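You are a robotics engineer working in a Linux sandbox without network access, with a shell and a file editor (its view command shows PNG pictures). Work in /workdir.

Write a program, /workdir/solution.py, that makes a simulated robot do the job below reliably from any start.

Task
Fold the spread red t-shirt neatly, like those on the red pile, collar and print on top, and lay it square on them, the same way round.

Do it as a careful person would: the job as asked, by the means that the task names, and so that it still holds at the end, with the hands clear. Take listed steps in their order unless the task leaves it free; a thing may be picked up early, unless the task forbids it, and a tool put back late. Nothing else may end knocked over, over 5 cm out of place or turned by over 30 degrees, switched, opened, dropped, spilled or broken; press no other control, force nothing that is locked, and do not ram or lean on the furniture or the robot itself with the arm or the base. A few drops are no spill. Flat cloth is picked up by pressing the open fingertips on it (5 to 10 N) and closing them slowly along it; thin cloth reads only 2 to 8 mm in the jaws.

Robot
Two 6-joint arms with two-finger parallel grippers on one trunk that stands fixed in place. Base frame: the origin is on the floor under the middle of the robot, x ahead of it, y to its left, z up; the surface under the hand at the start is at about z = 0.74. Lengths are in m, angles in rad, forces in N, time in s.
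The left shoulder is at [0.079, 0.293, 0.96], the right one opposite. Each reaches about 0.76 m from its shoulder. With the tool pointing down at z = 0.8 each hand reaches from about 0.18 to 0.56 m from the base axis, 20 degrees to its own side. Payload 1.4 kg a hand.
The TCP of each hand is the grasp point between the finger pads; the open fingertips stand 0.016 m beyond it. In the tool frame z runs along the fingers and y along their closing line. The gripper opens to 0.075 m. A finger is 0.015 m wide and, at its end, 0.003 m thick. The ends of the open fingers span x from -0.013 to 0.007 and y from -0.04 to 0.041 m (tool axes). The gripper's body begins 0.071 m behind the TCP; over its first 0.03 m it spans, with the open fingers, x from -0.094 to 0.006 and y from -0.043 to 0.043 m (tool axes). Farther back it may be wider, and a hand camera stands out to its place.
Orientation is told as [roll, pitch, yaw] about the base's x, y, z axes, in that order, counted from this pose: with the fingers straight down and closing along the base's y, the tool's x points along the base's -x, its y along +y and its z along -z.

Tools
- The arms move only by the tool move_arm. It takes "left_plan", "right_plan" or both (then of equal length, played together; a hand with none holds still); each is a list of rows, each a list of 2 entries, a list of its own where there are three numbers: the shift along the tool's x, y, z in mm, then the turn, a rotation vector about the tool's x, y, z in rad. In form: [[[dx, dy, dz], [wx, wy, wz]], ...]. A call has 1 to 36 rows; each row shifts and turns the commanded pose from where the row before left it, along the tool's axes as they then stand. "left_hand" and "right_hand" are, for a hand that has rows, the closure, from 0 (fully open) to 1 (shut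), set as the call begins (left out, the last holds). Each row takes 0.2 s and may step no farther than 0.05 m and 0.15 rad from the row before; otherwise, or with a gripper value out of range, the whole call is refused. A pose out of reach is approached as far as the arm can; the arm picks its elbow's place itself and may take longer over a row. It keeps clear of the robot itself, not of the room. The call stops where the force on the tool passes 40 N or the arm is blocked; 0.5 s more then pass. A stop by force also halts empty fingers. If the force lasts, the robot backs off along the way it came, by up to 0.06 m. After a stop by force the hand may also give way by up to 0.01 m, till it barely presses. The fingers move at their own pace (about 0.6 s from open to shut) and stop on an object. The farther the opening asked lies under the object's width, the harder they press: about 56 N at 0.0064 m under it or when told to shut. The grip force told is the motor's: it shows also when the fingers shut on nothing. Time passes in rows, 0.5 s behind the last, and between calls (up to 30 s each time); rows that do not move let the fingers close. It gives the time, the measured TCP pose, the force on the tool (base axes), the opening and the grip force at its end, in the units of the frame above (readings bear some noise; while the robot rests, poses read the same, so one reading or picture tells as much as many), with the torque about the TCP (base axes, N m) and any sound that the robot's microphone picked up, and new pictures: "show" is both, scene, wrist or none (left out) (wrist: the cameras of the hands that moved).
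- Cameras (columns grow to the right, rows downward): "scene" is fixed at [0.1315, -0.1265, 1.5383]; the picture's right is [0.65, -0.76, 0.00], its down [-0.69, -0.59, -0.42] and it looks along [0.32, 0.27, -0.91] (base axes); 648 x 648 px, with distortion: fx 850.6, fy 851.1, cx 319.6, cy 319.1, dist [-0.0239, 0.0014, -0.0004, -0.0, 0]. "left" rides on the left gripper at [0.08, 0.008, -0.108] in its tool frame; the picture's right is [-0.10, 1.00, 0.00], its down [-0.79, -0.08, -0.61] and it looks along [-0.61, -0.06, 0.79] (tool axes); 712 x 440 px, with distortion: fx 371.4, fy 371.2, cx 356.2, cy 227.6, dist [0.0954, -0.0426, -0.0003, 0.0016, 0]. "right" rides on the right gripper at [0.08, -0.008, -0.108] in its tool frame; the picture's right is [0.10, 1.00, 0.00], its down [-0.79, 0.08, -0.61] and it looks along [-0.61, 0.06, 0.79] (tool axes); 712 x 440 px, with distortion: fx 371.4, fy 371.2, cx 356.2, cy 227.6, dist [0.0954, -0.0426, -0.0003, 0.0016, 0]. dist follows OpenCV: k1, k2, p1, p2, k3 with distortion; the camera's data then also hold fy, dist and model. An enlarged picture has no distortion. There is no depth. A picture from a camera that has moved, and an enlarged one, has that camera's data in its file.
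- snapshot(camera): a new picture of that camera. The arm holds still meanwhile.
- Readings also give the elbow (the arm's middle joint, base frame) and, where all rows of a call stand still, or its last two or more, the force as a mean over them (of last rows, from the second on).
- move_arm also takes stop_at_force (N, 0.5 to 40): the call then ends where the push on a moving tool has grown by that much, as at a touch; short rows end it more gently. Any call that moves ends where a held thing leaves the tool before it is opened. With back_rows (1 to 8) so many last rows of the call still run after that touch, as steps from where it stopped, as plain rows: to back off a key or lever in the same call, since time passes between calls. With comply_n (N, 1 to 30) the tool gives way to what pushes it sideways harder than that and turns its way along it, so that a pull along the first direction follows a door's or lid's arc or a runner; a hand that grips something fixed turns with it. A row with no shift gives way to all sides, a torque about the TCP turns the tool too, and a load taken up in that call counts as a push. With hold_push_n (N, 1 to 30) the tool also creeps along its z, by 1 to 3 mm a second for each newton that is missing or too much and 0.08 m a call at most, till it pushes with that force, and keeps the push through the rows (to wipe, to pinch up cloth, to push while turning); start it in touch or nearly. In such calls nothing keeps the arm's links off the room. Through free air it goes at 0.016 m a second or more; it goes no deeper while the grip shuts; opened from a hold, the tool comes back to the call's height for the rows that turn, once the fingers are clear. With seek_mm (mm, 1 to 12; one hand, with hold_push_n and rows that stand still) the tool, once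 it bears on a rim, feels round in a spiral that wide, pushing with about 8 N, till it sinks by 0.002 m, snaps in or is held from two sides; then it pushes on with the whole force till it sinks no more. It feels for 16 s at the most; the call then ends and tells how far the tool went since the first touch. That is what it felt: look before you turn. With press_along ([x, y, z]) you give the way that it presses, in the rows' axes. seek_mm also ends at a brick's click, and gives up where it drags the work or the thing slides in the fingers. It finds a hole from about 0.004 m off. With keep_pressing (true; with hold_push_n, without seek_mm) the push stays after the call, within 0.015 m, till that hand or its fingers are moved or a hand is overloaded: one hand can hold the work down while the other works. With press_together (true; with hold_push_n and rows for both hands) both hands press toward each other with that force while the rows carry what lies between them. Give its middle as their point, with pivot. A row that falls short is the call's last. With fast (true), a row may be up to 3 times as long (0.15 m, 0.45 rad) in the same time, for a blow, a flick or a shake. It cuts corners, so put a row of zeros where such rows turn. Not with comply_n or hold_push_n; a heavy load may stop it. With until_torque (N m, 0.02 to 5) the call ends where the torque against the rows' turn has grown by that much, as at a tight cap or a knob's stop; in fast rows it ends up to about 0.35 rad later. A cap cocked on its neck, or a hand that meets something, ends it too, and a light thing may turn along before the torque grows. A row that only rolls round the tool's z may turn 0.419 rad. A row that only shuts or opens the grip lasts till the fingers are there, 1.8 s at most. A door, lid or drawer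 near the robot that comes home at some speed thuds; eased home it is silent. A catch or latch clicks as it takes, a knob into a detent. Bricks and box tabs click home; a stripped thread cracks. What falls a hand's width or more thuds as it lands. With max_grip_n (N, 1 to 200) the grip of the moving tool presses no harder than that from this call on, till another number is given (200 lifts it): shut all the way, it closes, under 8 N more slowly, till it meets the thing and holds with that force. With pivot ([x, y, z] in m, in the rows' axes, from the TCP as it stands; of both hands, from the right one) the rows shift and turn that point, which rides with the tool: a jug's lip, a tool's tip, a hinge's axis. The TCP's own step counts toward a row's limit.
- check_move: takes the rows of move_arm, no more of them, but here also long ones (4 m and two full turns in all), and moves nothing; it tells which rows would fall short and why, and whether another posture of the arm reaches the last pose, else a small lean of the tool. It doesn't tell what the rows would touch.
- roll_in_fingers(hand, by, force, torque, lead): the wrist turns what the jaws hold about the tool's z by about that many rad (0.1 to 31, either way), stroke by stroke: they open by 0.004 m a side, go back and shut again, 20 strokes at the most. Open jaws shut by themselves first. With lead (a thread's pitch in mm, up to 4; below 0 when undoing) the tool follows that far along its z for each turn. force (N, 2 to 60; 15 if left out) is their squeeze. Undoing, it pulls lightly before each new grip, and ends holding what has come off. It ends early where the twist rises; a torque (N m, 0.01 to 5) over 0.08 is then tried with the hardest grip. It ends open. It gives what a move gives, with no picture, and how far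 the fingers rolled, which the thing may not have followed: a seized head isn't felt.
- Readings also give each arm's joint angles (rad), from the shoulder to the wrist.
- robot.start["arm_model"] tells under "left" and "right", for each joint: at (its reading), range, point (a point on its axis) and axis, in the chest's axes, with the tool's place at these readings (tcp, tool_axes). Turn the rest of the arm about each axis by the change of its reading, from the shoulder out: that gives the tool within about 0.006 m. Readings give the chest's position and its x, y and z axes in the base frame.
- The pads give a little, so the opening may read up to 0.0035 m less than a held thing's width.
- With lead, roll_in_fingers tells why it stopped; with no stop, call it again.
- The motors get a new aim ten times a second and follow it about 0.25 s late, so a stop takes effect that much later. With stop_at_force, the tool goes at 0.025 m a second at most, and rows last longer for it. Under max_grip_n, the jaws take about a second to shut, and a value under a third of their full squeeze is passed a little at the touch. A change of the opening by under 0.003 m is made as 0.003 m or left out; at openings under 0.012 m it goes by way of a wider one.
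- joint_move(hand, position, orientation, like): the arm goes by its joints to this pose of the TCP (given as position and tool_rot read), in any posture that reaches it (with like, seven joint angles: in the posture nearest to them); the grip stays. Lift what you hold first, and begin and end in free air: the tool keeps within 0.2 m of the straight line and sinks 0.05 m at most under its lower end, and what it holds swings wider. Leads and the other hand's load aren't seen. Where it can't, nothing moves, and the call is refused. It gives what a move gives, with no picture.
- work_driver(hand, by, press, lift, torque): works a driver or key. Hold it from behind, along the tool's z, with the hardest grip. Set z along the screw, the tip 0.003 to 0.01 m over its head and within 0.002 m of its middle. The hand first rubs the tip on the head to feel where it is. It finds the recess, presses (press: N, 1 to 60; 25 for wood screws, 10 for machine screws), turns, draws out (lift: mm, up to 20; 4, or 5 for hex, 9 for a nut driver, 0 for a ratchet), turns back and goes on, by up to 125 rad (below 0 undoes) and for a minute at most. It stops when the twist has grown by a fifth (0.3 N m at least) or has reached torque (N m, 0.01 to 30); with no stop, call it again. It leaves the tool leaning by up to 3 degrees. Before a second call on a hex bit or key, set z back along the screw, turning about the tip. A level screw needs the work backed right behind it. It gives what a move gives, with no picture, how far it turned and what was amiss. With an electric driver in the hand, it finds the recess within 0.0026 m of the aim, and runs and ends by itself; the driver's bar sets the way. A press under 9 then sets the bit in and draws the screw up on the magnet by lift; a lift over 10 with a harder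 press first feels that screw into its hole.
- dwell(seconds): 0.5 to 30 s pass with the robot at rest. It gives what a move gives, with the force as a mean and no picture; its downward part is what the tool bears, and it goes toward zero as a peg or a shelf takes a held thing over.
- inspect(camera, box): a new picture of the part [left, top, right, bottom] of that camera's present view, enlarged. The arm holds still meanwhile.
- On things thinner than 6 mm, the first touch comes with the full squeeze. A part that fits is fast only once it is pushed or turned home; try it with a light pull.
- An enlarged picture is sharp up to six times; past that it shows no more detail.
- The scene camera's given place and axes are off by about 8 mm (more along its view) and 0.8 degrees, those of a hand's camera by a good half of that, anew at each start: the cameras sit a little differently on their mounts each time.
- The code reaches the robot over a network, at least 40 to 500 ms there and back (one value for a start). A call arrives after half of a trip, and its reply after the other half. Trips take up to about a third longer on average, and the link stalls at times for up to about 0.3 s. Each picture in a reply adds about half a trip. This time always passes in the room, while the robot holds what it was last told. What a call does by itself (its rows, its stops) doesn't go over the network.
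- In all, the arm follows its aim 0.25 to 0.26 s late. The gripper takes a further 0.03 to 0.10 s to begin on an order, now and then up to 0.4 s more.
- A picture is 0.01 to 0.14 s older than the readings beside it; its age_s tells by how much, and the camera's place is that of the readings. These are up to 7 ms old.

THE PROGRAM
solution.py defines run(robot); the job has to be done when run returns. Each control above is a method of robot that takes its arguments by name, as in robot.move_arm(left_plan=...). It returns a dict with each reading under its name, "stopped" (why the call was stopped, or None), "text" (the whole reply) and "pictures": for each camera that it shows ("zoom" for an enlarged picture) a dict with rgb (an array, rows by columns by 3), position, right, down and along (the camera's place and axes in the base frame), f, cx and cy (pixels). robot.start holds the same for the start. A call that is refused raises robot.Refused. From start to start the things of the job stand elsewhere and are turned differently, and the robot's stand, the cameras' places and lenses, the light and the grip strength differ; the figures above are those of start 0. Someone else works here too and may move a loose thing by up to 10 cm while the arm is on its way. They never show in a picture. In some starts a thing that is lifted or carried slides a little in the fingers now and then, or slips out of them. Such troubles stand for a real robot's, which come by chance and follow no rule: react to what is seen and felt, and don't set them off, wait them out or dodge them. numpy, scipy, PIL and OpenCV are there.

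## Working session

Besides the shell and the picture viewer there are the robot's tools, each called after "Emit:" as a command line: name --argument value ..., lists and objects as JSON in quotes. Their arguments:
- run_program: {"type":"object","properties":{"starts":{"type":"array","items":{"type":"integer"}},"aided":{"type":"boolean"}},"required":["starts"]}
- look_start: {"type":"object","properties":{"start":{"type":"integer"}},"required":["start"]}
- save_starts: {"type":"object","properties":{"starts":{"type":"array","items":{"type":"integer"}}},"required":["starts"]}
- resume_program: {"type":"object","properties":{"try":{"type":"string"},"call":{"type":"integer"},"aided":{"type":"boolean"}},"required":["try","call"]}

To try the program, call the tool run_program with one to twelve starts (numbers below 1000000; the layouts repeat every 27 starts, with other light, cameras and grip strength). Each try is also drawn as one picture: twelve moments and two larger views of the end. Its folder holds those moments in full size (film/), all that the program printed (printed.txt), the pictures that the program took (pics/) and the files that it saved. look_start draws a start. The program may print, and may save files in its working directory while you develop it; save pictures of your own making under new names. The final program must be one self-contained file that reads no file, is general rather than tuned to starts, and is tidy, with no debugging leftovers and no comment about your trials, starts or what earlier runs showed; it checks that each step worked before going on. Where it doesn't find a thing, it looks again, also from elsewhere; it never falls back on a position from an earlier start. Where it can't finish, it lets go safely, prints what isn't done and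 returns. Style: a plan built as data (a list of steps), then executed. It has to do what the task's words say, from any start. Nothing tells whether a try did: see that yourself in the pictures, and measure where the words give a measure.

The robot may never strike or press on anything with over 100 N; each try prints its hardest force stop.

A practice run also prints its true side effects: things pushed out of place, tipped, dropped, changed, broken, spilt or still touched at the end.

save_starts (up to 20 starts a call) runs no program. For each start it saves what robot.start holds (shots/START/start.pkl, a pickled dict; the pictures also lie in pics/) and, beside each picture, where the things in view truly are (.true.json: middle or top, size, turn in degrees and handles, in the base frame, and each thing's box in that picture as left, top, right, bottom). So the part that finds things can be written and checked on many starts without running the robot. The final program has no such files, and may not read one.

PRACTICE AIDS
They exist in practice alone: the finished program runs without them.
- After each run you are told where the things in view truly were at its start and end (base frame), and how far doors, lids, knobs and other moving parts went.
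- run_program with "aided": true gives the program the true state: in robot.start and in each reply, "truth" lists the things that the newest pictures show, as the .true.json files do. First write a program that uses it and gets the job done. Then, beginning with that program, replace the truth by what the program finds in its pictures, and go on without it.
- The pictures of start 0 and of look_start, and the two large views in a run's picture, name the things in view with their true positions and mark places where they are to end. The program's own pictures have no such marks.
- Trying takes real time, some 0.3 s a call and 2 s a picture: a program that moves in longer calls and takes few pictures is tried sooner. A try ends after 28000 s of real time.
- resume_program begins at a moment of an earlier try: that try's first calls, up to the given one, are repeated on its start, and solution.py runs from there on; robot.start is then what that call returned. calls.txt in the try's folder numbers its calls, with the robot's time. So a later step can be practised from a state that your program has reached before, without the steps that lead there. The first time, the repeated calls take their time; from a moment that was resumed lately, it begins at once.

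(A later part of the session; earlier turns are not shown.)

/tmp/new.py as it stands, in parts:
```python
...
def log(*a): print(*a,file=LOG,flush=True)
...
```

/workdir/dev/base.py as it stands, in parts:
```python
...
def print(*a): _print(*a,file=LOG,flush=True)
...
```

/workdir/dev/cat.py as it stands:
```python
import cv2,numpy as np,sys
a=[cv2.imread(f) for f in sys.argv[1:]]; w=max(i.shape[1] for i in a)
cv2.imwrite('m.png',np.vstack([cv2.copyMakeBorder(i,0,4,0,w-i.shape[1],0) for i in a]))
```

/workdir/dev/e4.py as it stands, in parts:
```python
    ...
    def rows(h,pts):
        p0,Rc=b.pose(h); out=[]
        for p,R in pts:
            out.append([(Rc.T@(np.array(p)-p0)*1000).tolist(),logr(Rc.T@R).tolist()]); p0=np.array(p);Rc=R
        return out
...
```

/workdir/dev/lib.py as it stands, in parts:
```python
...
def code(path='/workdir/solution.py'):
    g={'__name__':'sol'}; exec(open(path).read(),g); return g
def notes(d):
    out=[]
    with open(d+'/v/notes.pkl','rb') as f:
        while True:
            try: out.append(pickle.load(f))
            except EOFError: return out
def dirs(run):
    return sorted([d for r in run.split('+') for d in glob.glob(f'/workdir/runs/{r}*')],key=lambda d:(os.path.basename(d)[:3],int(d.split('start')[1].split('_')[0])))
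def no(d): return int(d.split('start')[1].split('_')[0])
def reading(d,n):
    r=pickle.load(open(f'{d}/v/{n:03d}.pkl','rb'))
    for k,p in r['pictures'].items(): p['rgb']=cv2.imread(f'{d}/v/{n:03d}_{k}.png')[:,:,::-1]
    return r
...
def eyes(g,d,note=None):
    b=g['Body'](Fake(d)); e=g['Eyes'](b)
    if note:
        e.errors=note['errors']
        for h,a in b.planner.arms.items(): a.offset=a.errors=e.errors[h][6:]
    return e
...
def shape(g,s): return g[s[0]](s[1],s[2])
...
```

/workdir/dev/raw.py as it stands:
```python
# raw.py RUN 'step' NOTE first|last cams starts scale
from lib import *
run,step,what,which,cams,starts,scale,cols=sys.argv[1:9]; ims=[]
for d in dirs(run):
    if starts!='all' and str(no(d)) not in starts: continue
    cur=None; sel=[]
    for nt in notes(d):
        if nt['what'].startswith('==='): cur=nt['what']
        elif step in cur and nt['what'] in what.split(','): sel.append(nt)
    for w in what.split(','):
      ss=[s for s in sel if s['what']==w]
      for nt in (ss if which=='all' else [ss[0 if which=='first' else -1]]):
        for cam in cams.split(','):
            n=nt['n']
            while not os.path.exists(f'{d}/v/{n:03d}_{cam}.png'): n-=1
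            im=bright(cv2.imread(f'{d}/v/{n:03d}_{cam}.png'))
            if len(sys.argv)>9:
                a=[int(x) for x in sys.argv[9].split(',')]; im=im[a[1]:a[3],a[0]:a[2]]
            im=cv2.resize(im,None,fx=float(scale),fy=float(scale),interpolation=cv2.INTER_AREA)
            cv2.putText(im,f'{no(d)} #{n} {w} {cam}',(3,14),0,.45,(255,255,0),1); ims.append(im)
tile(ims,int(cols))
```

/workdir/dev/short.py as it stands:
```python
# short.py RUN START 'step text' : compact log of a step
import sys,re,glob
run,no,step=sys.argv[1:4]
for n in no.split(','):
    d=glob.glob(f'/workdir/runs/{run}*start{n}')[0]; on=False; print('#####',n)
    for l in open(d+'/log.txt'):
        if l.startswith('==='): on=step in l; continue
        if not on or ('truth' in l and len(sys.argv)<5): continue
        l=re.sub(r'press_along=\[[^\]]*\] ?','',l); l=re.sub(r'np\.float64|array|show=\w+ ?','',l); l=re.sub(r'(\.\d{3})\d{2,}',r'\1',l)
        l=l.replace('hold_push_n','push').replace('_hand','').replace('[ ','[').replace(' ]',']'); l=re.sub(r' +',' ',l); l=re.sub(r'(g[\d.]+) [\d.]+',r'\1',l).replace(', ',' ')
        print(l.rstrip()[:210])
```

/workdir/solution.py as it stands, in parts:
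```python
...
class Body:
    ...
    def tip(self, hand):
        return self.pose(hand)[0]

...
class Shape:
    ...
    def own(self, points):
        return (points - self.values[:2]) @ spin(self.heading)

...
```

View /workdir/dev/m.png

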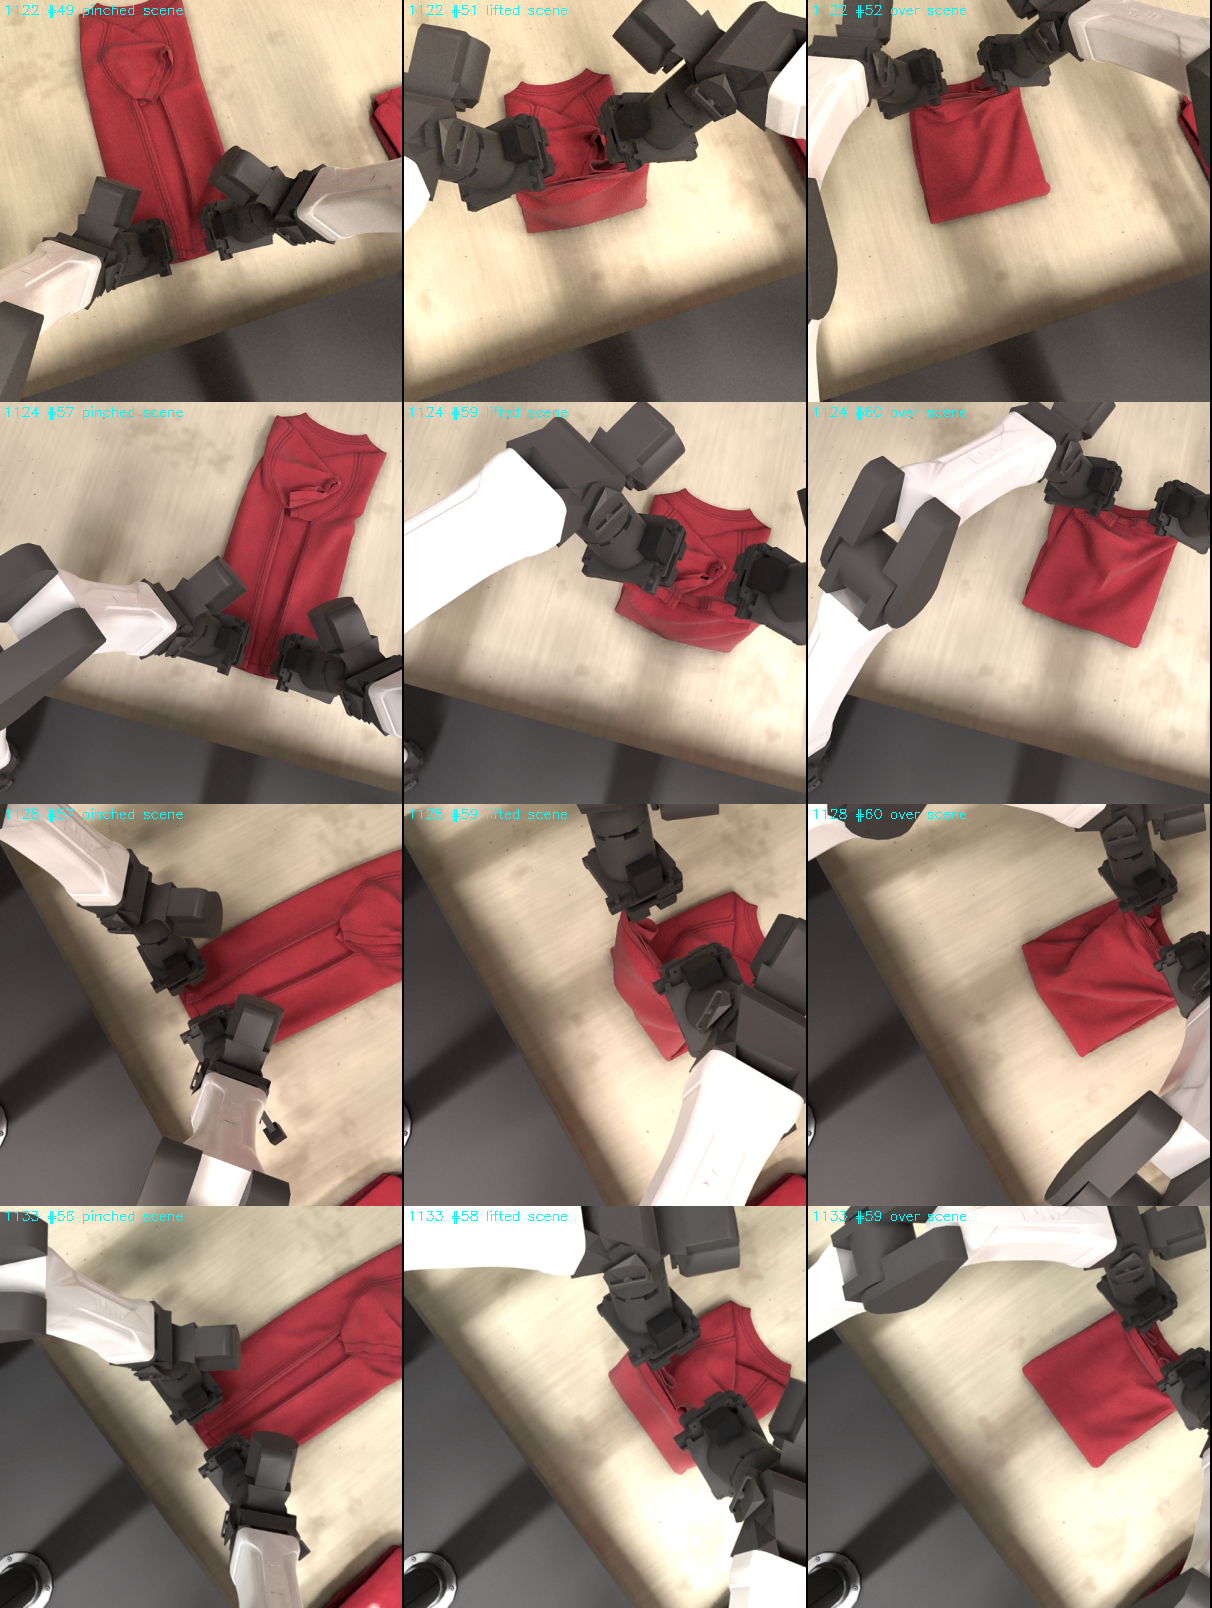

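```bash
cd /workdir/dev && python3 raw.py 032 'fold the hem' lifted last left all 0.75 4 130,40,580,440; cat > span.py <<'EOF'
import re,sys,glob,numpy as np
from lib import dirs,no
step=sys.argv[2]
for d in dirs(sys.argv[1]):
    on=False; rows=[]
    for l in open(d+'/log.txt'):
        if l.startswith('==='): on=step in l; continue
        if not on: continue
        m=re.findall(r'([lr]) \[([^\]]*)\] a\[([^\]]*)\] F\[([^\]]*)\] g([\d.]+)',l)
        if l.startswith('#') and len(m)==2:
            P=[np.array(x[1].split(),float) for x in m]; rows.append((np.linalg.norm((P[0]-P[1])[:2]),float(m[0][4]),float(m[1][4]),[int(x[3].split(',')[1]) for x in m]))
        if '* pinched' in l: k=len(rows)-1
    print(no(d),'spans',[round(1000*r[0]) for r in rows[k-4:k+5]],'gaps',rows[k][1:3],rows[k+2][1:3],rows[k+3][1:3],'Fy',[r[3] for r in rows[k+1:k+4]])
EOF
python3 span.py 032 'fold the hem'; python3 span.py 032 'lay the'
```

```text
1122 spans [153, 153, 148, 141, 136, 136, 152, 150, 148] gaps (0.0022, 0.0036) (0.0022, 0.0036) (0.0022, 0.0036) Fy [[0, 1], [2, -1], [2, -1]]
1123 spans [162, 162, 155, 149, 145, 141, 156, 156, 156] gaps (0.0024, 0.0028) (0.0024, 0.0028) (0.0024, 0.0028) Fy [[-2, -1], [1, -1], [2, 0]]
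1124 spans [152, 152, 145, 138, 133, 131, 146, 146, 144] gaps (0.0025, 0.004) (0.0025, 0.004) (0.0025, 0.004) Fy [[0, -2], [2, -1], [2, 0]]
1125 spans [151, 151, 145, 137, 132, 131, 149, 146, 146] gaps (0.0043, 0.0036) (0.0043, 0.0036) (0.0043, 0.0036) Fy [[0, 0], [1, -2], [2, -2]]
1126 spans [146, 146, 141, 134, 129, 127, 144, 141, 141] gaps (0.0025, 0.0027) (0.0025, 0.0026) (0.0025, 0.0026) Fy [[0, 0], [2, 1], [2, -1]]
1127 spans [151, 151, 145, 137, 132, 129, 146, 142, 142] gaps (0.0037, 0.0041) (0.0037, 0.0041) (0.0037, 0.0041) Fy [[-2, -1], [0, -2], [3, -3]]
1128 spans [154, 154, 149, 143, 138, 137, 151, 151, 152] gaps (0.0026, 0.0032) (0.0024, 0.0031) (0.0024, 0.0031) Fy [[0, 0], [2, -1], [2, -2]]
1129 spans [161, 160, 155, 149, 145, 143, 162, 155, 155] gaps (0.0026, 0.0028) (0.0026, 0.0028) (0.0025, 0.0028) Fy [[-1, 0], [1, 0], [3, -1]]
1130 spans [145, 145, 139, 132, 125, 125, 142, 140, 140] gaps (0.0038, 0.0029) (0.0038, 0.0029) (0.0038, 0.0029) Fy [[0, -1], [0, -2], [2, -2]]
1131 spans [150, 150, 145, 138, 133, 132, 147, 148, 146] gaps (0.0042, 0.0034) (0.0042, 0.0034) (0.0042, 0.0034) Fy [[0, 1], [1, -1], [2, -2]]
1132 spans [154, 154, 152, 143, 138, 136, 152, 148, 148] gaps (0.0032, 0.0035) (0.0032, 0.0035) (0.003, 0.0035) Fy [[0, 0], [0, -2], [1, -2]]
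1133 spans [154, 154, 149, 143, 137, 134, 150, 151, 149] gaps (0.0024, 0.0033) (0.0024, 0.0033) (0.0021, 0.0033) Fy [[1, 0], [3, -3], [2, -1]]
1122 spans [155, 155, 151, 151, 141, 141, 150, 148, 150] gaps (0.0068, 0.0076) (0.0064, 0.0068) (0.0066, 0.0068) Fy [[-1, 3], [-5, -1], [-3, 0]]
1123 spans [158, 158, 155, 154, 146, 148, 155, 154, 157] gaps (0.0063, 0.0066) (0.0063, 0.0059) (0.0063, 0.0059) Fy [[0, 0], [-2, -1], [-2, -1]]
1124 spans [168, 167, 163, 163, 155, 156, 163, 164, 165] gaps (0.0067, 0.004) (0.0065, 0.0037) (0.0065, 0.0037) Fy [[-1, -2], [-4, -2], [-2, -2]]
1125 spans [164, 164, 159, 160, 152, 153, 161, 160, 161] gaps (0.0079, 0.0065) (0.0076, 0.0061) (0.0079, 0.0061) Fy [[0, -1], [-3, -1], [-3, -1]]
1126 spans [155, 154, 149, 148, 144, 145, 154, 153, 153] gaps (0.0065, 0.0043) (0.0062, 0.0042) (0.0064, 0.0042) Fy [[0, 1], [-3, -1], [-4, -1]]
1127 spans [155, 155, 150, 150, 144, 147, 154, 153, 155] gaps (0.0063, 0.0056) (0.0052, 0.0052) (0.0052, 0.0056) Fy [[1, -2], [-4, 0], [-3, -1]]
1128 spans [163, 164, 158, 160, 153, 155, 162, 162, 163] gaps (0.0058, 0.0048) (0.0054, 0.0048) (0.0056, 0.0048) Fy [[0, 3], [-2, 1], [-4, 0]]
1129 spans [157, 158, 152, 152, 144, 148, 154, 154, 157] gaps (0.0055, 0.0065) (0.0052, 0.0062) (0.0052, 0.0062) Fy [[-1, -1], [-3, 0], [-2, -1]]
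1130 spans [156, 156, 153, 152, 145, 146, 154, 151, 153] gaps (0.0069, 0.0046) (0.0065, 0.0046) (0.0065, 0.0046) Fy [[0, 3], [-4, -1], [-1, -1]]
1131 spans [156, 156, 152, 152, 145, 150, 157, 156, 159] gaps (0.0053, 0.0046) (0.0049, 0.0046) (0.0049, 0.0046) Fy [[0, 3], [-4, 0], [-4, -1]]
1132 spans [147, 147, 143, 142, 137, 139, 150, 148, 150] gaps (0.0076, 0.0027) (0.0076, 0.0024) (0.0076, 0.0024) Fy [[0, 0], [-2, -1], [-2, -1]]
1133 spans [151, 151, 147, 147, 141, 141, 148, 146, 147] gaps (0.0057, 0.0054) (0.0054, 0.0054) (0.0054, 0.0054) Fy [[1, 3], [-4, 0], [-2, -1]]
```

View /workdir/dev/m.png

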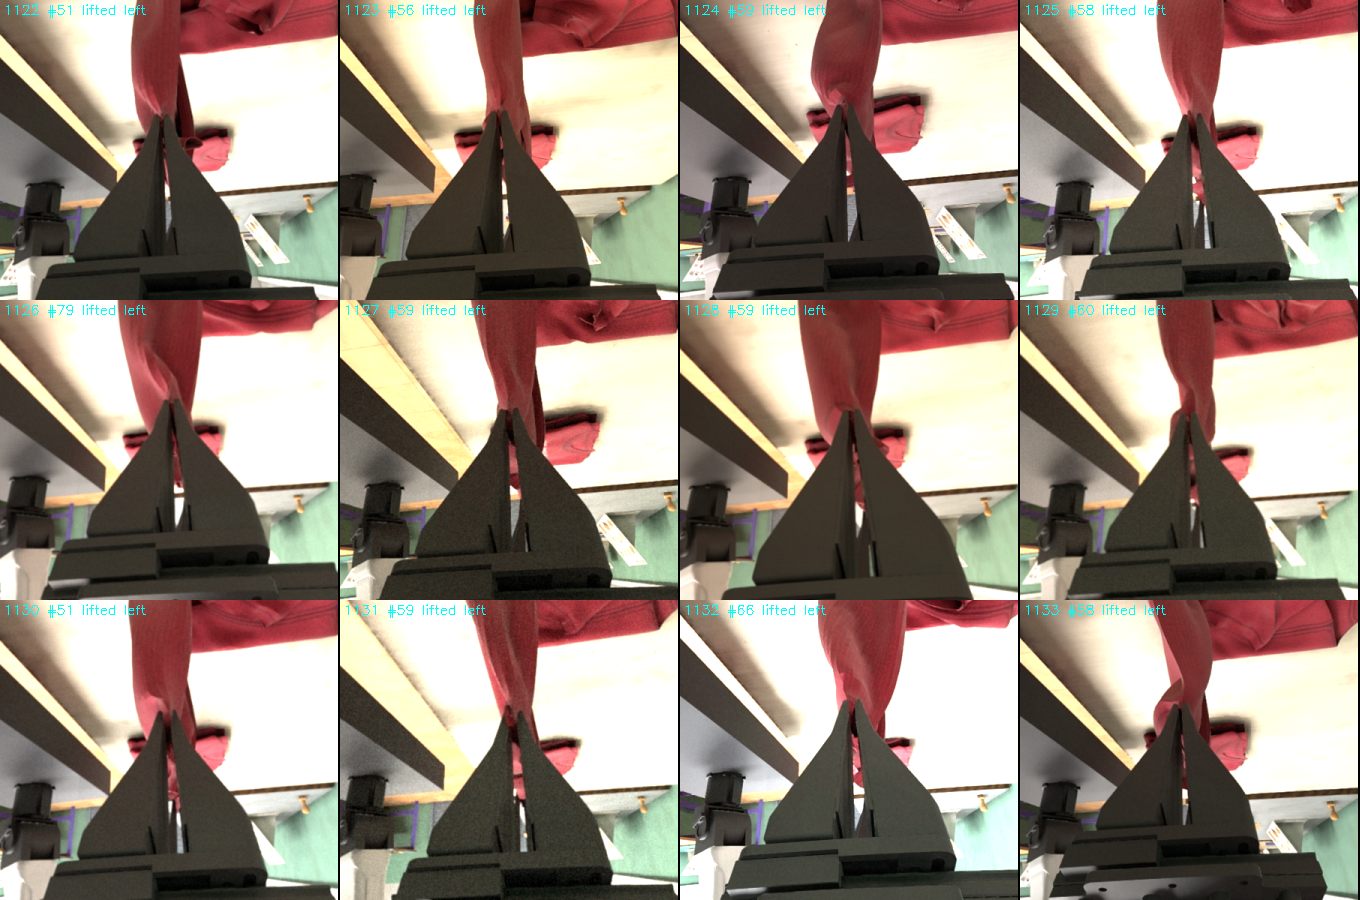

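```bash
cd /workdir/dev && BARE=1 python3 stage.py 032 'fold the right' look last 6 0.0013 0.18,0.53,-0.16,0.13; cp m.png m1.png;  BARE=1 python3 stage.py 032 'slide side in' look last 6 0.0013 0.18,0.53,-0.16,0.13; cp m.png m2.png; python3 cat.py m1.png m2.png; for n in 1122 1123 1124 1125 1126 1127 1128 1129 1130 1131 1132 1133; do python3 short.py 032 $n 'fold the right' | grep -E "pinched|over|####" | grep -v hover | sed 's/shirt.*//' | tr '\n' ' '; echo; done
```

```text
##### 1122  * pinched {'right': ([0.385 -0.25]) 'left': ([0.016 -0.158])} {'right': ([0.377 -0.25]) 'left': ([0.02 -0.16])}   * over {'left': ([-0.001 0. ]) 'right': ([0.003 0. ])}  
##### 1123  * pinched {'right': ([0.388 -0.253]) 'left': ([0.02  -0.161])} {'right': ([0.378 -0.253]) 'left': ([0.022 -0.162])}   * over {'left': ([0.001 -0.001]) 'right': ([-0.001 -0. ])}  
##### 1124  * pinched {'right': ([0.387 -0.24]) 'left': ([0.017 -0.158])} {'right': ([0.378 -0.251]) 'left': ([0.02  -0.162])}   * over {'left': ([-0.  0.002]) 'right': ([0.001 -0.001])}  
##### 1125  * pinched {'right': ([0.388 -0.251]) 'left': ([0.017 -0.158])} {'right': ([0.382 -0.251]) 'left': ([0.021 -0.161])}   * over {'left': ([-0.002 -0.001]) 'right': ([-0.001 0.001])}  
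##### 1126  * pinched {'right': ([0.381 -0.252]) 'left': ([0.018 -0.152])} {'right': ([0.373 -0.251]) 'left': ([0.021 -0.161])}   * over {'left': ([-0.002 0.001]) 'right': ([0.002 0. ])}  
##### 1127  * pinched {'right': ([0.388 -0.247]) 'left': ([0.02  -0.164])} {'right': ([0.38  -0.252]) 'left': ([0.023 -0.162])}   * over {'left': ([-0.001 0.001]) 'right': ([0. -0.])}  
##### 1128  * pinched {'right': ([0.387 -0.244]) 'left': ([0.022 -0.161])} {'right': ([0.38  -0.249]) 'left': ([0.026 -0.162])}   * over {'left': ([0.001 -0.001]) 'right': ([0.  -0.002])}  
##### 1129  * pinched {'right': ([0.374 -0.257]) 'left': ([0.018 -0.159])} {'right': ([0.367 -0.25]) 'left': ([0.021 -0.163])}   * over {'left': ([0.  -0.002]) 'right': ([-0.  0.001])}  
##### 1130  * pinched {'right': ([0.386 -0.255]) 'left': ([0.017 -0.163])} {'right': ([0.38  -0.251]) 'left': ([0.022 -0.163])}   * over {'left': ([-0.001 0.001]) 'right': ([0.001 -0.001])}  
##### 1131  * pinched {'right': ([0.381 -0.253]) 'left': ([0.018 -0.156])} {'right': ([0.372 -0.251]) 'left': ([0.021 -0.16])}   * over {'left': ([-0.002 0.001]) 'right': ([0.001 -0.001])}  
##### 1132  * pinched {'right': ([0.381 -0.255]) 'left': ([0.014 -0.156])} {'right': ([0.378 -0.251]) 'left': ([0.016 -0.16])}   * over {'left': ([-0.  0.001]) 'right': ([0.001 0. ])}  
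##### 1133  * pinched {'right': ([0.388 -0.246]) 'left': ([0.014 -0.163])} {'right': ([0.38  -0.251]) 'left': ([0.017 -0.161])}   * over {'left': ([-0. -0.]) 'right': ([0.001 0.002])}  
```

View /workdir/dev/m.png

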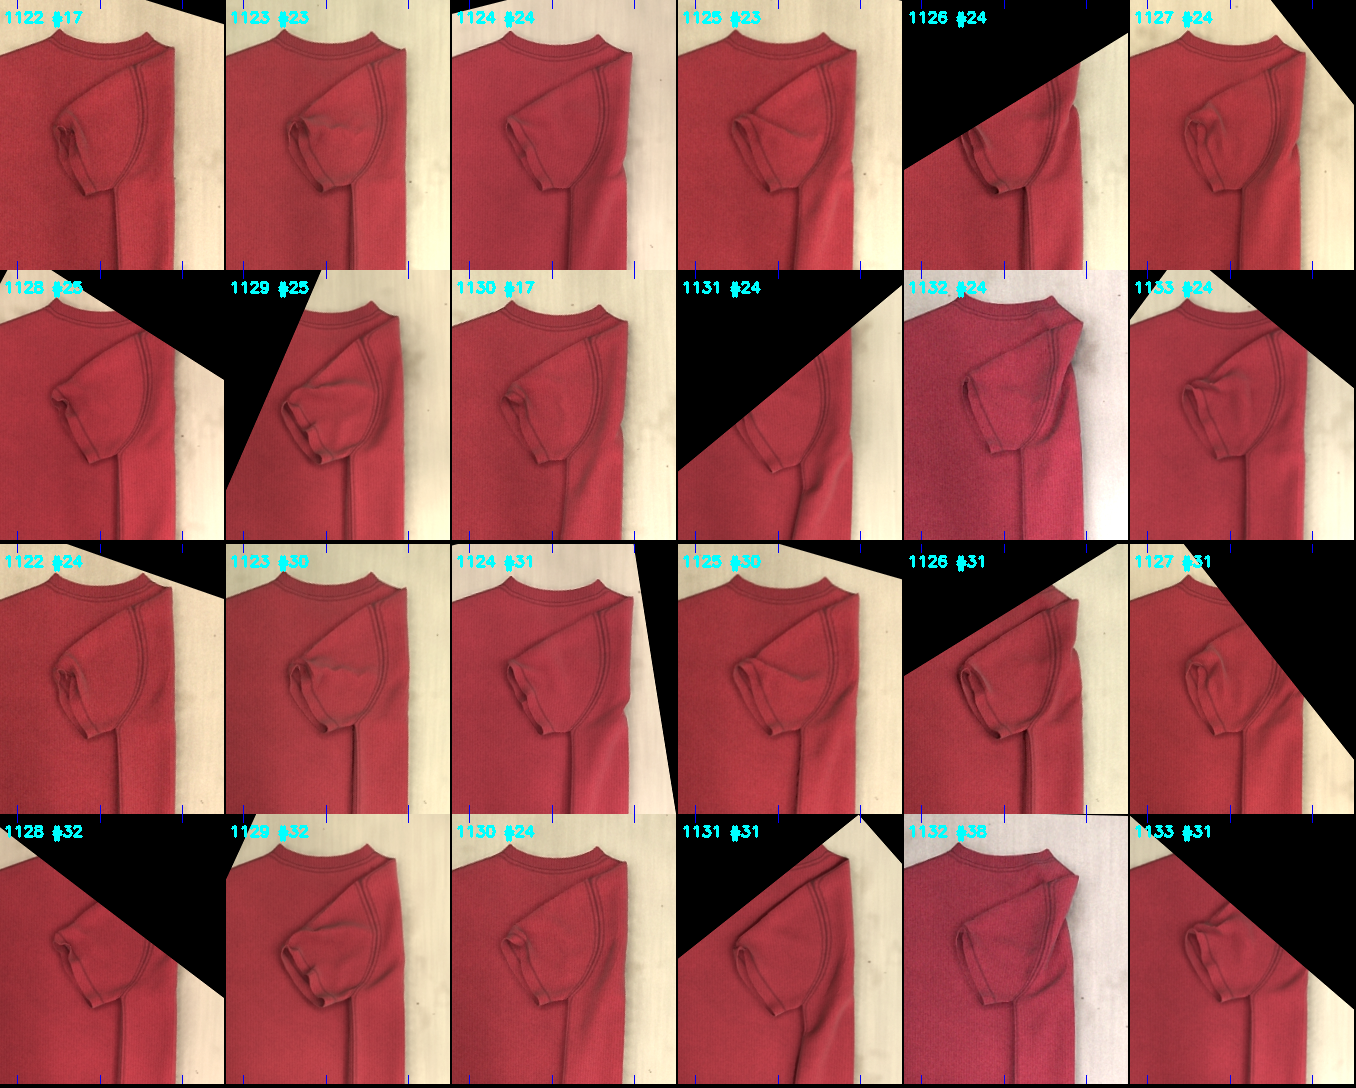

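```bash
cd /workdir/dev && python3 short.py 032 1132 'lay the' | cut -c1-190; grep -c "pinched" ../runs/032*/log.txt | sed 's/.*start//' | tr '\n' ' '; BARE=1 python3 stage.py 032 'lay the shirt' look all 6 0.0015 -0.16,0.17,-0.16,0.16
```

```text
##### 1132
#98 [289.0] n=7 l [0.33 0.44 0.95] a[-1.1 0. -0.] F[-3 -1 -1] g0.0062 | r [0.331 -0.441 0.948] a[1.09 -0. 0. ] F[-4 2 -3] g0.0057
 * found 0.9415 shirt [0.331 0.132 3.095 0.235 0.19 0.038]
 * look 0.0 shirt [0.334 0.132 3.094 0.229 0.19 0.047]
#99 [293.7] n=15 left=0.33 right=0.33 l [0.443 0.202 0.772] a[-1.62 -0.14 0.45] F[0 0 1] g0.0497 | r [0.437 0.052 0.775] a[1.52 0.14 0.47] F[-2 -2 1] g0.0502
 * approached 0.0 shirt [0.334 0.132 3.094 0.229 0.19 0.047]
 * hover {'left': ([-0. -0.]) 'right': ([-0. -0.])} shirt [0.334 0.132 3.094 0.229 0.19 0.047]
#100 [295.6] n=1 l [0.443 0.203 0.763] a[-1.62 -0.14 0.45] F[0 0 2] g0.0497 | r [0.435 0.051 0.761] a[1.52 0.15 0.46] F[0 1 0] g0.0502
#101 [298.5] n=10 push=6 l [0.442 0.202 0.743] a[-1.62 -0.13 0.45] F[0 0 5] g0.0497 | r [0.434 0.052 0.747] a[1.53 0.14 0.46] F[3 1 6] g0.05
#102 [300.2] n=4 push=6 l [0.442 0.202 0.742] a[-1.62 -0.13 0.45] F[0 0 7] g0.0497 | r [0.435 0.052 0.747] a[1.53 0.14 0.47] F[3 0 7] g0.05
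#103 [302.2] n=5 push=6 l [0.442 0.202 0.747] a[-1.6 0.05 0.47] F[2 3 10] g0.0497 | r [0.437 0.056 0.747] a[1.52 -0.06 0.48] F[2 -1 9] g0.0502
#104 [304.1] n=5 push=6 l [0.442 0.202 0.744] a[-1.61 -0.1 0.45] F[-2 1 7] g0.0497 | r [0.437 0.056 0.745] a[1.52 -0. 0.47] F[-4 -3 8] g0.0502
 * level {'left': ([6.375 0.582 2.196]) 'right': ([1.999 -0.422 1.657])} shirt [0.334 0.132 3.094 0.229 0.19 0.047]
#105 [305.9] n=4 push=6 left=1.0 right=1.0 l [0.429 0.201 0.745] a[-1.61 -0.07 0.47] F[3 2 8] g0.007 | r [0.419 0.062 0.745] a[1.52 -0.01 0.49] F[2 -1 8] g0.0022
 * pinched {'left': ([-0.089 -0.07]) 'right': ([-0.084 0.07])} {'left': ([-0.077 -0.075]) 'right': ([-0.077 0.072])} shirt [0.338 0.135 3.106 0.229 0.19 0.047]
#106 [308.3] n=4 left=0.6 right=0.6 l [0.436 0.2 0.743] a[-1.61 -0.08 0.47] F[-4 1 7] g0.03 | r [0.433 0.069 0.747] a[1.52 -0.02 0.52] F[-4 -2 5] g0.0302
#107 [309.9] n=3 l [0.439 0.199 0.822] a[-1.62 -0.07 0.47] F[-4 1 0] g0.03 | r [0.433 0.068 0.815] a[1.53 -0.02 0.51] F[2 2 -2] g0.0302
#108 [313.3] n=12 l [0.329 0.439 0.944] a[-1.1 -0. 0.01] F[-1 0 -2] g0.03 | r [0.328 -0.44 0.946] a[1.09 -0.01 -0.01] F[-2 1 0] g0.0302
 * found 0.8922 shirt [0.338 0.135 3.106 0.229 0.19 0.047]
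 * look 0.0 shirt [0.335 0.135 3.126 0.229 0.191 0.059]
#109 [318.1] n=15 left=0.33 right=0.28 l [0.442 0.21 0.769] a[-1.59 -0.14 0.44] F[0 -1 1] g0.05 | r [0.438 0.056 0.771] a[1.54 0.13 0.49] F[-1 -2 1] g0.0543
 * approached 0.0 shirt [0.335 0.135 3.126 0.229 0.191 0.059]
 * hover {'left': ([-0. -0.]) 'right': ([-0. -0.])} shirt [0.335 0.135 3.126 0.229 0.191 0.059]
#110 [319.9] n=1 l [0.441 0.209 0.76] a[-1.59 -0.14 0.44] F[0 0 1] g0.05 | r [0.44 0.06 0.762] a[1.55 0.12 0.49] F[2 0 1] g0.0543
#111 [322.8] n=10 push=6 l [0.441 0.209 0.742] a[-1.59 -0.13 0.44] F[1 1 7] g0.05 | r [0.439 0.06 0.746] a[1.55 0.12 0.5] F[2 0 7] g0.054
#112 [324.5] n=4 push=6 l [0.441 0.209 0.742] a[-1.59 -0.13 0.44] F[1 1 7] g0.05 | r [0.439 0.06 0.747] a[1.55 0.11 0.5] F[2 0 7] g0.054
#113 [326.5] n=5 push=6 l [0.44 0.209 0.745] a[-1.57 0.05 0.47] F[0 2 11] g0.05 | r [0.441 0.064 0.747] a[1.55 -0.05 0.49] F[2 0 8] g0.0543
#114 [328.5] n=5 push=6 l [0.44 0.209 0.742] a[-1.58 -0.1 0.45] F[-1 1 7] g0.05 | r [0.44 0.065 0.744] a[1.55 0.02 0.47] F[-2 -2 8] g0.0543
 * level {'left': ([5.558 0.676 1.323]) 'right': ([2.11  -1.425 -0.157])} shirt [0.335 0.135 3.126 0.229 0.191 0.059]
#115 [330.2] n=4 push=6 left=1.0 right=1.0 l [0.426 0.208 0.743] a[-1.58 -0.08 0.47] F[3 2 9] g0.0054 | r [0.428 0.07 0.745] a[1.55 -0. 0.5] F[2 0 8] g0.0027
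 * pinched {'left': ([-0.088 -0.07]) 'right': ([-0.089 0.069])} {'left': ([-0.077 -0.075]) 'right': ([-0.074 0.069])} shirt [0.339 0.138 3.148 0.229 0.191 0.059]
#116 [332.6] n=4 left=0.6 right=0.6 l [0.434 0.208 0.743] a[-1.57 -0.09 0.47] F[-4 1 5] g0.0305 | r [0.439 0.076 0.745] a[1.55 -0.01 0.52] F[-7 -5 7] g0.03
#117 [334.1] n=3 l [0.437 0.209 0.819] a[-1.57 -0.08 0.48] F[-1 0 -3] g0.0302 | r [0.439 0.074 0.811] a[1.56 -0. 0.51] F[-4 -3 -1] g0.0297
#118 [337.8] n=13 l [0.329 0.44 0.945] a[-1.1 0. 0.] F[-2 -1 -2] g0.0302 | r [0.327 -0.442 0.948] a[1.1 -0.01 -0.01] F[-2 2 0] g0.0297
 * found 0.8983 shirt [0.339 0.138 3.148 0.229 0.191 0.059]
 * look 0.0 shirt [0.339 0.136 3.136 0.23 0.191 0.074]
#119 [342.6] n=15 left=0.33 right=0.23 l [0.445 0.21 0.771] a[-1.58 -0.14 0.44] F[0 1 2] g0.0502 | r [0.441 0.061 0.769] a[1.56 0.13 0.51] F[-5 -4 1] g0.0578
 * approached 0.0 shirt [0.339 0.136 3.136 0.23 0.191 0.074]
 * hover {'left': ([0. -0.]) 'right': ([0. -0.])} shirt [0.339 0.136 3.136 0.23 0.191 0.074]
#120 [344.4] n=1 l [0.444 0.211 0.761] a[-1.58 -0.14 0.45] F[-2 0 1] g0.0502 | r [0.443 0.062 0.76] a[1.56 0.12 0.52] F[-8 -6 1] g0.0578
#121 [347.4] n=10 push=6 l [0.444 0.21 0.742] a[-1.58 -0.13 0.45] F[0 0 5] g0.0502 | r [0.445 0.063 0.748] a[1.56 0.11 0.52] F[4 0 6] g0.0575
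#122 [349.1] n=4 push=6 l [0.443 0.21 0.741] a[-1.57 -0.14 0.45] F[1 0 6] g0.0502 | r [0.445 0.063 0.748] a[1.56 0.11 0.52] F[2 0 7] g0.0575
#123 [351.1] n=5 push=6 l [0.444 0.209 0.746] a[-1.57 0.05 0.48] F[0 2 11] g0.0505 | r [0.446 0.066 0.746] a[1.56 -0.05 0.5] F[1 -1 7] g0.0578
#124 [353.2] n=5 push=6 l [0.443 0.209 0.742] a[-1.57 -0.14 0.46] F[-3 0 7] g0.0502 | r [0.446 0.067 0.744] a[1.56 0.01 0.46] F[-3 -3 7] g0.0578
 * level {'left': ([6.292 0.826 0.33]) 'right': ([0.505 -0.393 -0.503])} shirt [0.339 0.136 3.136 0.23 0.191 0.074]
#125 [354.9] n=4 push=6 left=1.0 right=1.0 l [0.429 0.208 0.743] a[-1.57 -0.12 0.47] F[4 1 8] g0.0076 | r [0.432 0.071 0.744] a[1.55 -0.01 0.49] F[4 0 7] g0.0027
 * pinched {'left': ([-0.088 -0.068]) 'right': ([-0.087 0.069])} {'left': ([-0.076 -0.074]) 'right': ([-0.072 0.069])} shirt [0.343 0.138 3.161 0.23 0.191 0.074]
#126 [356.9] n=2 l [0.428 0.209 0.771] a[-1.57 -0.11 0.47] F[1 0 -2] g0.0076 | r [0.43 0.07 0.76] a[1.55 -0.02 0.49] F[0 0 -1] g0.0024
 * raised 0.0 shirt [0.343 0.138 3.161 0.23 0.191 0.074]
#127 [363.8] n=27 l [0.284 -0.057 0.824] a[-1.59 0.1 0.47] F[3 -2 -1] g0.0076 | r [0.278 -0.207 0.826] a[1.56 -0.1 0.5] F[2 -1 2] g0.0024
 * nearly shirt [0.343 0.138 3.161 0.23 0.191 0.074]
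#128 [366.0] n=3 l [0.247 -0.058 0.802] a[-1.58 0.11 0.48] F[2 -2 0] g0.0076 | r [0.24 -0.206 0.8 ] a[1.55 -0.12 0.5] F[3 -1 0] g0.0024
#129 [367.1] n=1 l [0.245 -0.057 0.801] a[-1.59 0.11 0.48] F[1 -1 -1] g0.0078 | r [0.239 -0.207 0.801] a[1.55 -0.11 0.5] F[1 1 -2] g0.0024
 * draped shirt [0.337 -0.133 -0.016 0.23 0.191 0.074]
#130 [368.9] n=4 left=0.53 right=0.53 l [0.222 -0.054 0.803] a[-1.6 0.08 0.47] F[0 1 -1] g0.0348 | r [0.212 -0.208 0.801] a[1.61 -0. 0.49] F[1 1 0] g0.0354
#131 [370.9] n=5 l [0.214 -0.054 0.894] a[-1.6 0.07 0.47] F[-1 1 -2] g0.0348 | r [0.205 -0.209 0.891] a[1.61 -0. 0.5] F[0 -1 -2] g0.0354
#132 [374.3] n=12 l [0.328 0.44 0.949] a[-1.09 -0. -0.01] F[-3 -1 -2] g0.0348 | r [0.328 -0.44 0.947] a[1.1 0.01 -0.01] F[-3 2 -2] g0.0354
 * laid shirt [0.337 -0.133 -0.016 0.23 0.191 0.074]
#133 [376.1] n=1 l [0.33 0.44 0.95] a[-1.1 -0. -0.] F[-2 -1 0] g0.0348 | r [0.33 -0.441 0.949] a[1.1 0. -0.] F[1 0 -1] g0.0354
#134 [380.1] n=12 left=0.92 l [0.287 -0.061 0.97] a[-1.05 0.03 0.19] F[-4 6 -4] g0.0054 | r [0.33 -0.44 0.952] a[1.1 -0. -0.] F[0 0 -1] g0.0354
#135 [384.0] n=12 right=0.92 l [0.327 0.441 0.948] a[-1.1 -0. -0.] F[-4 -2 -2] g0.0054 | r [0.261 -0.174 0.969] a[0.59 -0.01 -0.07] F[-1 -2 -2] g0.007
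 * found 0.8016 shirt [0.329 -0.13 -0.016 0.23 0.2 0.135]
 * pile shirt [0.33 -0.13 -0.048 0.231 0.204 0.206] pile [0.33 -0.13 -0.048 0.231 0.204 0.206]
 * checked 0.0 0.003 shirt [0.33 -0.13 -0.048 0.231 0.204 0.206]
1122/log.txt:4 1123/log.txt:4 1124/log.txt:4 1125/log.txt:4 1126/log.txt:6 1127/log.txt:4 1128/log.txt:4 1129/log.txt:4 1130/log.txt:4 1131/log.txt:4 1132/log.txt:6 1133/log.txt:4 
```

View /workdir/dev/m.png

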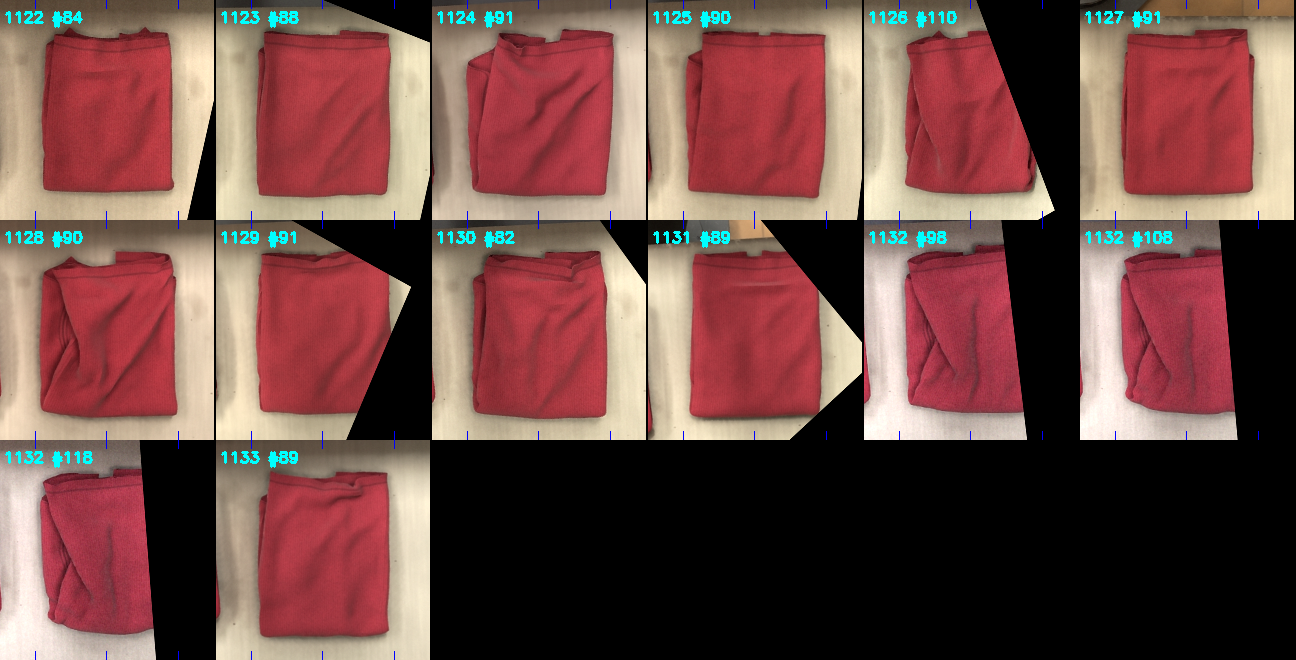

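```bash
cd /workdir/dev && cat > hm.py <<'EOF'
from lib import *
np.set_printoptions(precision=0,suppress=True,linewidth=200)
R=[]
for d in dirs(sys.argv[1]):
    g=code(d+'/solution.py'); cur=None; S={}
    for nt in notes(d):
        if nt['what'].startswith('==='): cur=nt['what']
        elif 'fold the hem' in cur:
            S.setdefault(nt['what'],[]).append(nt)
    def T(nt,s=None):
        t=nt['truth']['small red t-shirt']; s=s or shape(g,nt['shapes'][0]); c=np.array(t['own_corners'])[:2]
        c=np.array([s.own(p[:2]) for p in c]); c=c[np.argsort(-c[:,1])]
        return c*1000,s.own(np.array(t['neck'][:2]))*1000,np.array(t['own_corners'])[:2,2]
    a=S['approached'][0]; ov=S['over'][-1]; s0=shape(g,a['shapes'][0]); s1=shape(g,ov['shapes'][0]); lk=S['look'][-1]
    c0,n0,_=T(a); c1,n1,_=T(lk,s1); c2,n2,z=T(S['lifted'][-1]); 
    e=eyes(g,d,ov); e.body.reading=reading(d,ov['n']); hands=np.array([s1.own(e.body.tip(h)[:2]) for h in('left','right')])*1000
    e.body.reading=reading(d,S['pinched'][-1]['n']); sp=shape(g,S['pinched'][-1]['shapes'][0]); hp=np.array([sp.own(e.body.tip(h)[:2]) for h in('left','right')])*1000
    cp,npn,_=T(S['pinched'][-1])
    pk=shape(g,lk['shapes'][0])
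    print(no(d),'sizes',s0.sizes*1000,'before',c0[:,1],'neck',round(n0[1]),'| pinched',cp[:,1],'hands',hp[:,1],'| over hands',hands[:,1],'| after',c1[:,1],c1[:,0],'neck',n1,'pk mid',s1.own(pk.middle)[1].round(3),'dz',round(1000*(z[0]-z[1])))
    R.append([c0[:,1].mean()-n0[1],c1[:,1].mean()-n1[1],n1[1],c1[0,1]-c0[0,1],c1[1,1]-c0[1,1],c1[0,0]-c1[1,0]])
np.set_printoptions(precision=1); print(np.mean(R,0),np.std(R,0))
EOF
python3 hm.py 032; python3 hm.py 030 | tail -1
```

```text
1122 sizes [ 98.668 103.322  92.976  97.481] before [ 25.442 -12.766] neck -6 | pinched [ 17.385 -16.673] hands [ 68.16  -68.036] | over hands [ 74.858 -76.107] | after [45.031 -9.799] [481.41  513.452] neck [505.243   6.651] pk mid 0.0 dz 27
1123 sizes [106.145  85.315  93.411 104.703] before [ 23.317 -24.872] neck -7 | pinched [ 24.612 -25.599] hands [ 76.358 -68.623] | over hands [ 69.062 -86.956] | after [  3.463 -43.743] [508.846 517.821] neck [492.807   1.812] pk mid -0.01 dz 5
1124 sizes [ 99.425 101.482  94.061 105.434] before [ 25.052 -22.181] neck -19 | pinched [ 10.946 -30.338] hands [ 60.207 -73.029] | over hands [ 67.501 -78.197] | after [  2.507 -34.034] [521.801 528.339] neck [496.628   3.093] pk mid 0.0 dz 10
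1125 sizes [ 97.802 102.333  91.883 106.556] before [ 22.845 -19.307] neck -15 | pinched [ 12.743 -28.103] hands [ 63.147 -68.99 ] | over hands [ 66.478 -80.236] | after [  8.174 -27.864] [521.018 522.131] neck [497.625   0.126] pk mid -0.002 dz 1
1126 sizes [ 97.462 100.938 101.496  97.002] before [  9.246 -32.139] neck -17 | pinched [  5.168 -23.892] hands [ 63.884 -65.601] | over hands [ 65.881 -75.515] | after [34.979 -9.211] [483.972 505.703] neck [489.87  -13.829] pk mid 0.001 dz 16
1127 sizes [ 97.477 100.557  92.221  91.451] before [ 19.328 -20.815] neck -22 | pinched [  6.933 -22.932] hands [ 65.511 -66.317] | over hands [ 77.695 -64.907] | after [ 11.432 -19.355] [519.255 523.401] neck [498.349  -5.059] pk mid 0.0 dz 2
1128 sizes [ 98.951 103.829  91.993 106.413] before [ 25.726 -17.28 ] neck -18 | pinched [ 22.304 -16.687] hands [ 70.067 -67.917] | over hands [ 76.446 -74.522] | after [ 29.094 -20.225] [491.084 519.255] neck [494.912   0.278] pk mid -0.001 dz 15
1129 sizes [100.023 101.274  98.107 102.89 ] before [ 24.478 -20.718] neck -5 | pinched [ 22.82  -21.219] hands [ 71.712 -73.554] | over hands [ 74.4   -80.377] | after [ 20.399 -19.399] [513.605 518.092] neck [499.444   6.49 ] pk mid -0.004 dz 2
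1130 sizes [ 99.601 103.385  82.43  102.387] before [21.053 -5.071] neck -12 | pinched [14.74  -9.279] hands [ 65.879 -59.379] | over hands [ 64.384 -76.425] | after [ 12.432 -11.224] [516.466 522.899] neck [492.172  -0.051] pk mid -0.001 dz 7
1131 sizes [ 98.039 102.255  91.623 108.153] before [ 24.984 -17.193] neck -15 | pinched [ 22.68  -14.507] hands [ 70.387 -62.879] | over hands [ 74.391 -73.228] | after [ 18.166 -24.805] [522.014 523.59 ] neck [492.73  -1.92] pk mid -0.004 dz -2
1132 sizes [ 98.757 100.608  91.781  88.955] before [ 18.391 -23.107] neck -12 | pinched [ 20.474 -23.858] hands [ 69.289 -67.842] | over hands [ 76.788 -70.989] | after [ 16.192 -18.303] [514.187 524.142] neck [492.348  -5.07 ] pk mid 0.001 dz 2
1133 sizes [99.022 97.986 91.588 97.775] before [ 25.121 -12.884] neck 3 | pinched [ 20.708 -16.261] hands [ 67.706 -69.147] | over hands [ 82.169 -68.481] | after [ 18.085 -16.239] [512.878 522.667] neck [492.187  13.408] pk mid -0.001 dz 10
[ 13.6  -1.9   0.5  -3.8  -2.2 -11.2] [ 6.8 12.8  6.6 13.7 10.   9.9]
[ 18.1   1.   -1.    1.   -1.4 -10.6] [ 5.  16.6  8.1 20.6  7.  20. ]
```

```bash
cd /workdir/dev && python3 stage.py 032 'slide  collar' look last 6 0.0014 -0.03,0.53,-0.15,0.15; python3 short.py 032 1124 'slide  collar' T | cut -c1-220
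```

```text
##### 1124
#44 [119.2] n=15 left=0.92 right=0.92 l [0.545 0.032 0.764] a[-0.8 0.1 0.33] F[0 1 2] g0.006 | r [0.263 -0.106 0.762] a[0.8 0. -0.] F[2 1 1] g0.006
 * approached 0.0 shirt [0.234 -0.045 0.012 0.102 0.098 0.094 0.102]
#45 [122.4] n=10 push=3 l [0.548 0.029 0.745] a[-0.81 0.1 0.33] F[-8 5 5] g0.006 | r [0.26 -0.11 0.74] a[0.8 0. 0.] F[1 1 5] g0.006
#46 [123.9] n=4 push=3 l [0.549 0.028 0.744] a[-0.81 0.1 0.33] F[-2 2 4] g0.006 | r [0.261 -0.109 0.74] a[0.8 -0. 0.] F[1 0 6] g0.006
 * spots {'left': ([0.315 0.075]) 'right': ([0.03 -0.06])} {'left': ([0.317 0.069]) 'right': ([0.027 -0.065])} shirt [0.234 -0.045 0.012 0.102 0.098 0.094 0.102]
#47 [125.4] n=3 push=2 l [0.592 0.059 0.745] a[-0.82 0.14 0.4] F[0 -1 4] g0.006 | r [0.294 -0.075 0.739] a[0.8 -0. -0.03] F[-3 -5 4] g0.006
#48 [127.0] n=4 push=2 l [0.594 0.064 0.745] a[-0.82 0.15 0.4] F[-6 1 3] g0.006 | r [0.299 -0.068 0.739] a[0.79 -0. -0.02] F[-3 -5 4] g0.006
#49 [128.6] n=3 l [0.593 0.06 0.815] a[-0.83 0.17 0.46] F[0 0 -1] g0.006 | r [0.299 -0.069 0.814] a[0.79 -0.01 -0.01] F[-2 -3 -1] g0.006
#50 [131.7] n=11 l [0.331 0.441 0.945] a[-1.09 0. -0. ] F[2 0 0] g0.006 | r [0.329 -0.44 0.946] a[1.1 0. -0.] F[-5 2 -2] g0.006
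 * found 0.7946 shirt [0.275 0. 0. 0.102 0.098 0.094 0.102]
 * look 0.0 shirt [0.277 -0.002 -0.048 0.099 0.101 0.094 0.105]
 truth in own frame: own [[0.007 -0.022] [0.011 0.025] [0.361 -0.046] [0.376 0.048]] neck [0.469 -0.019] top 0.777
```

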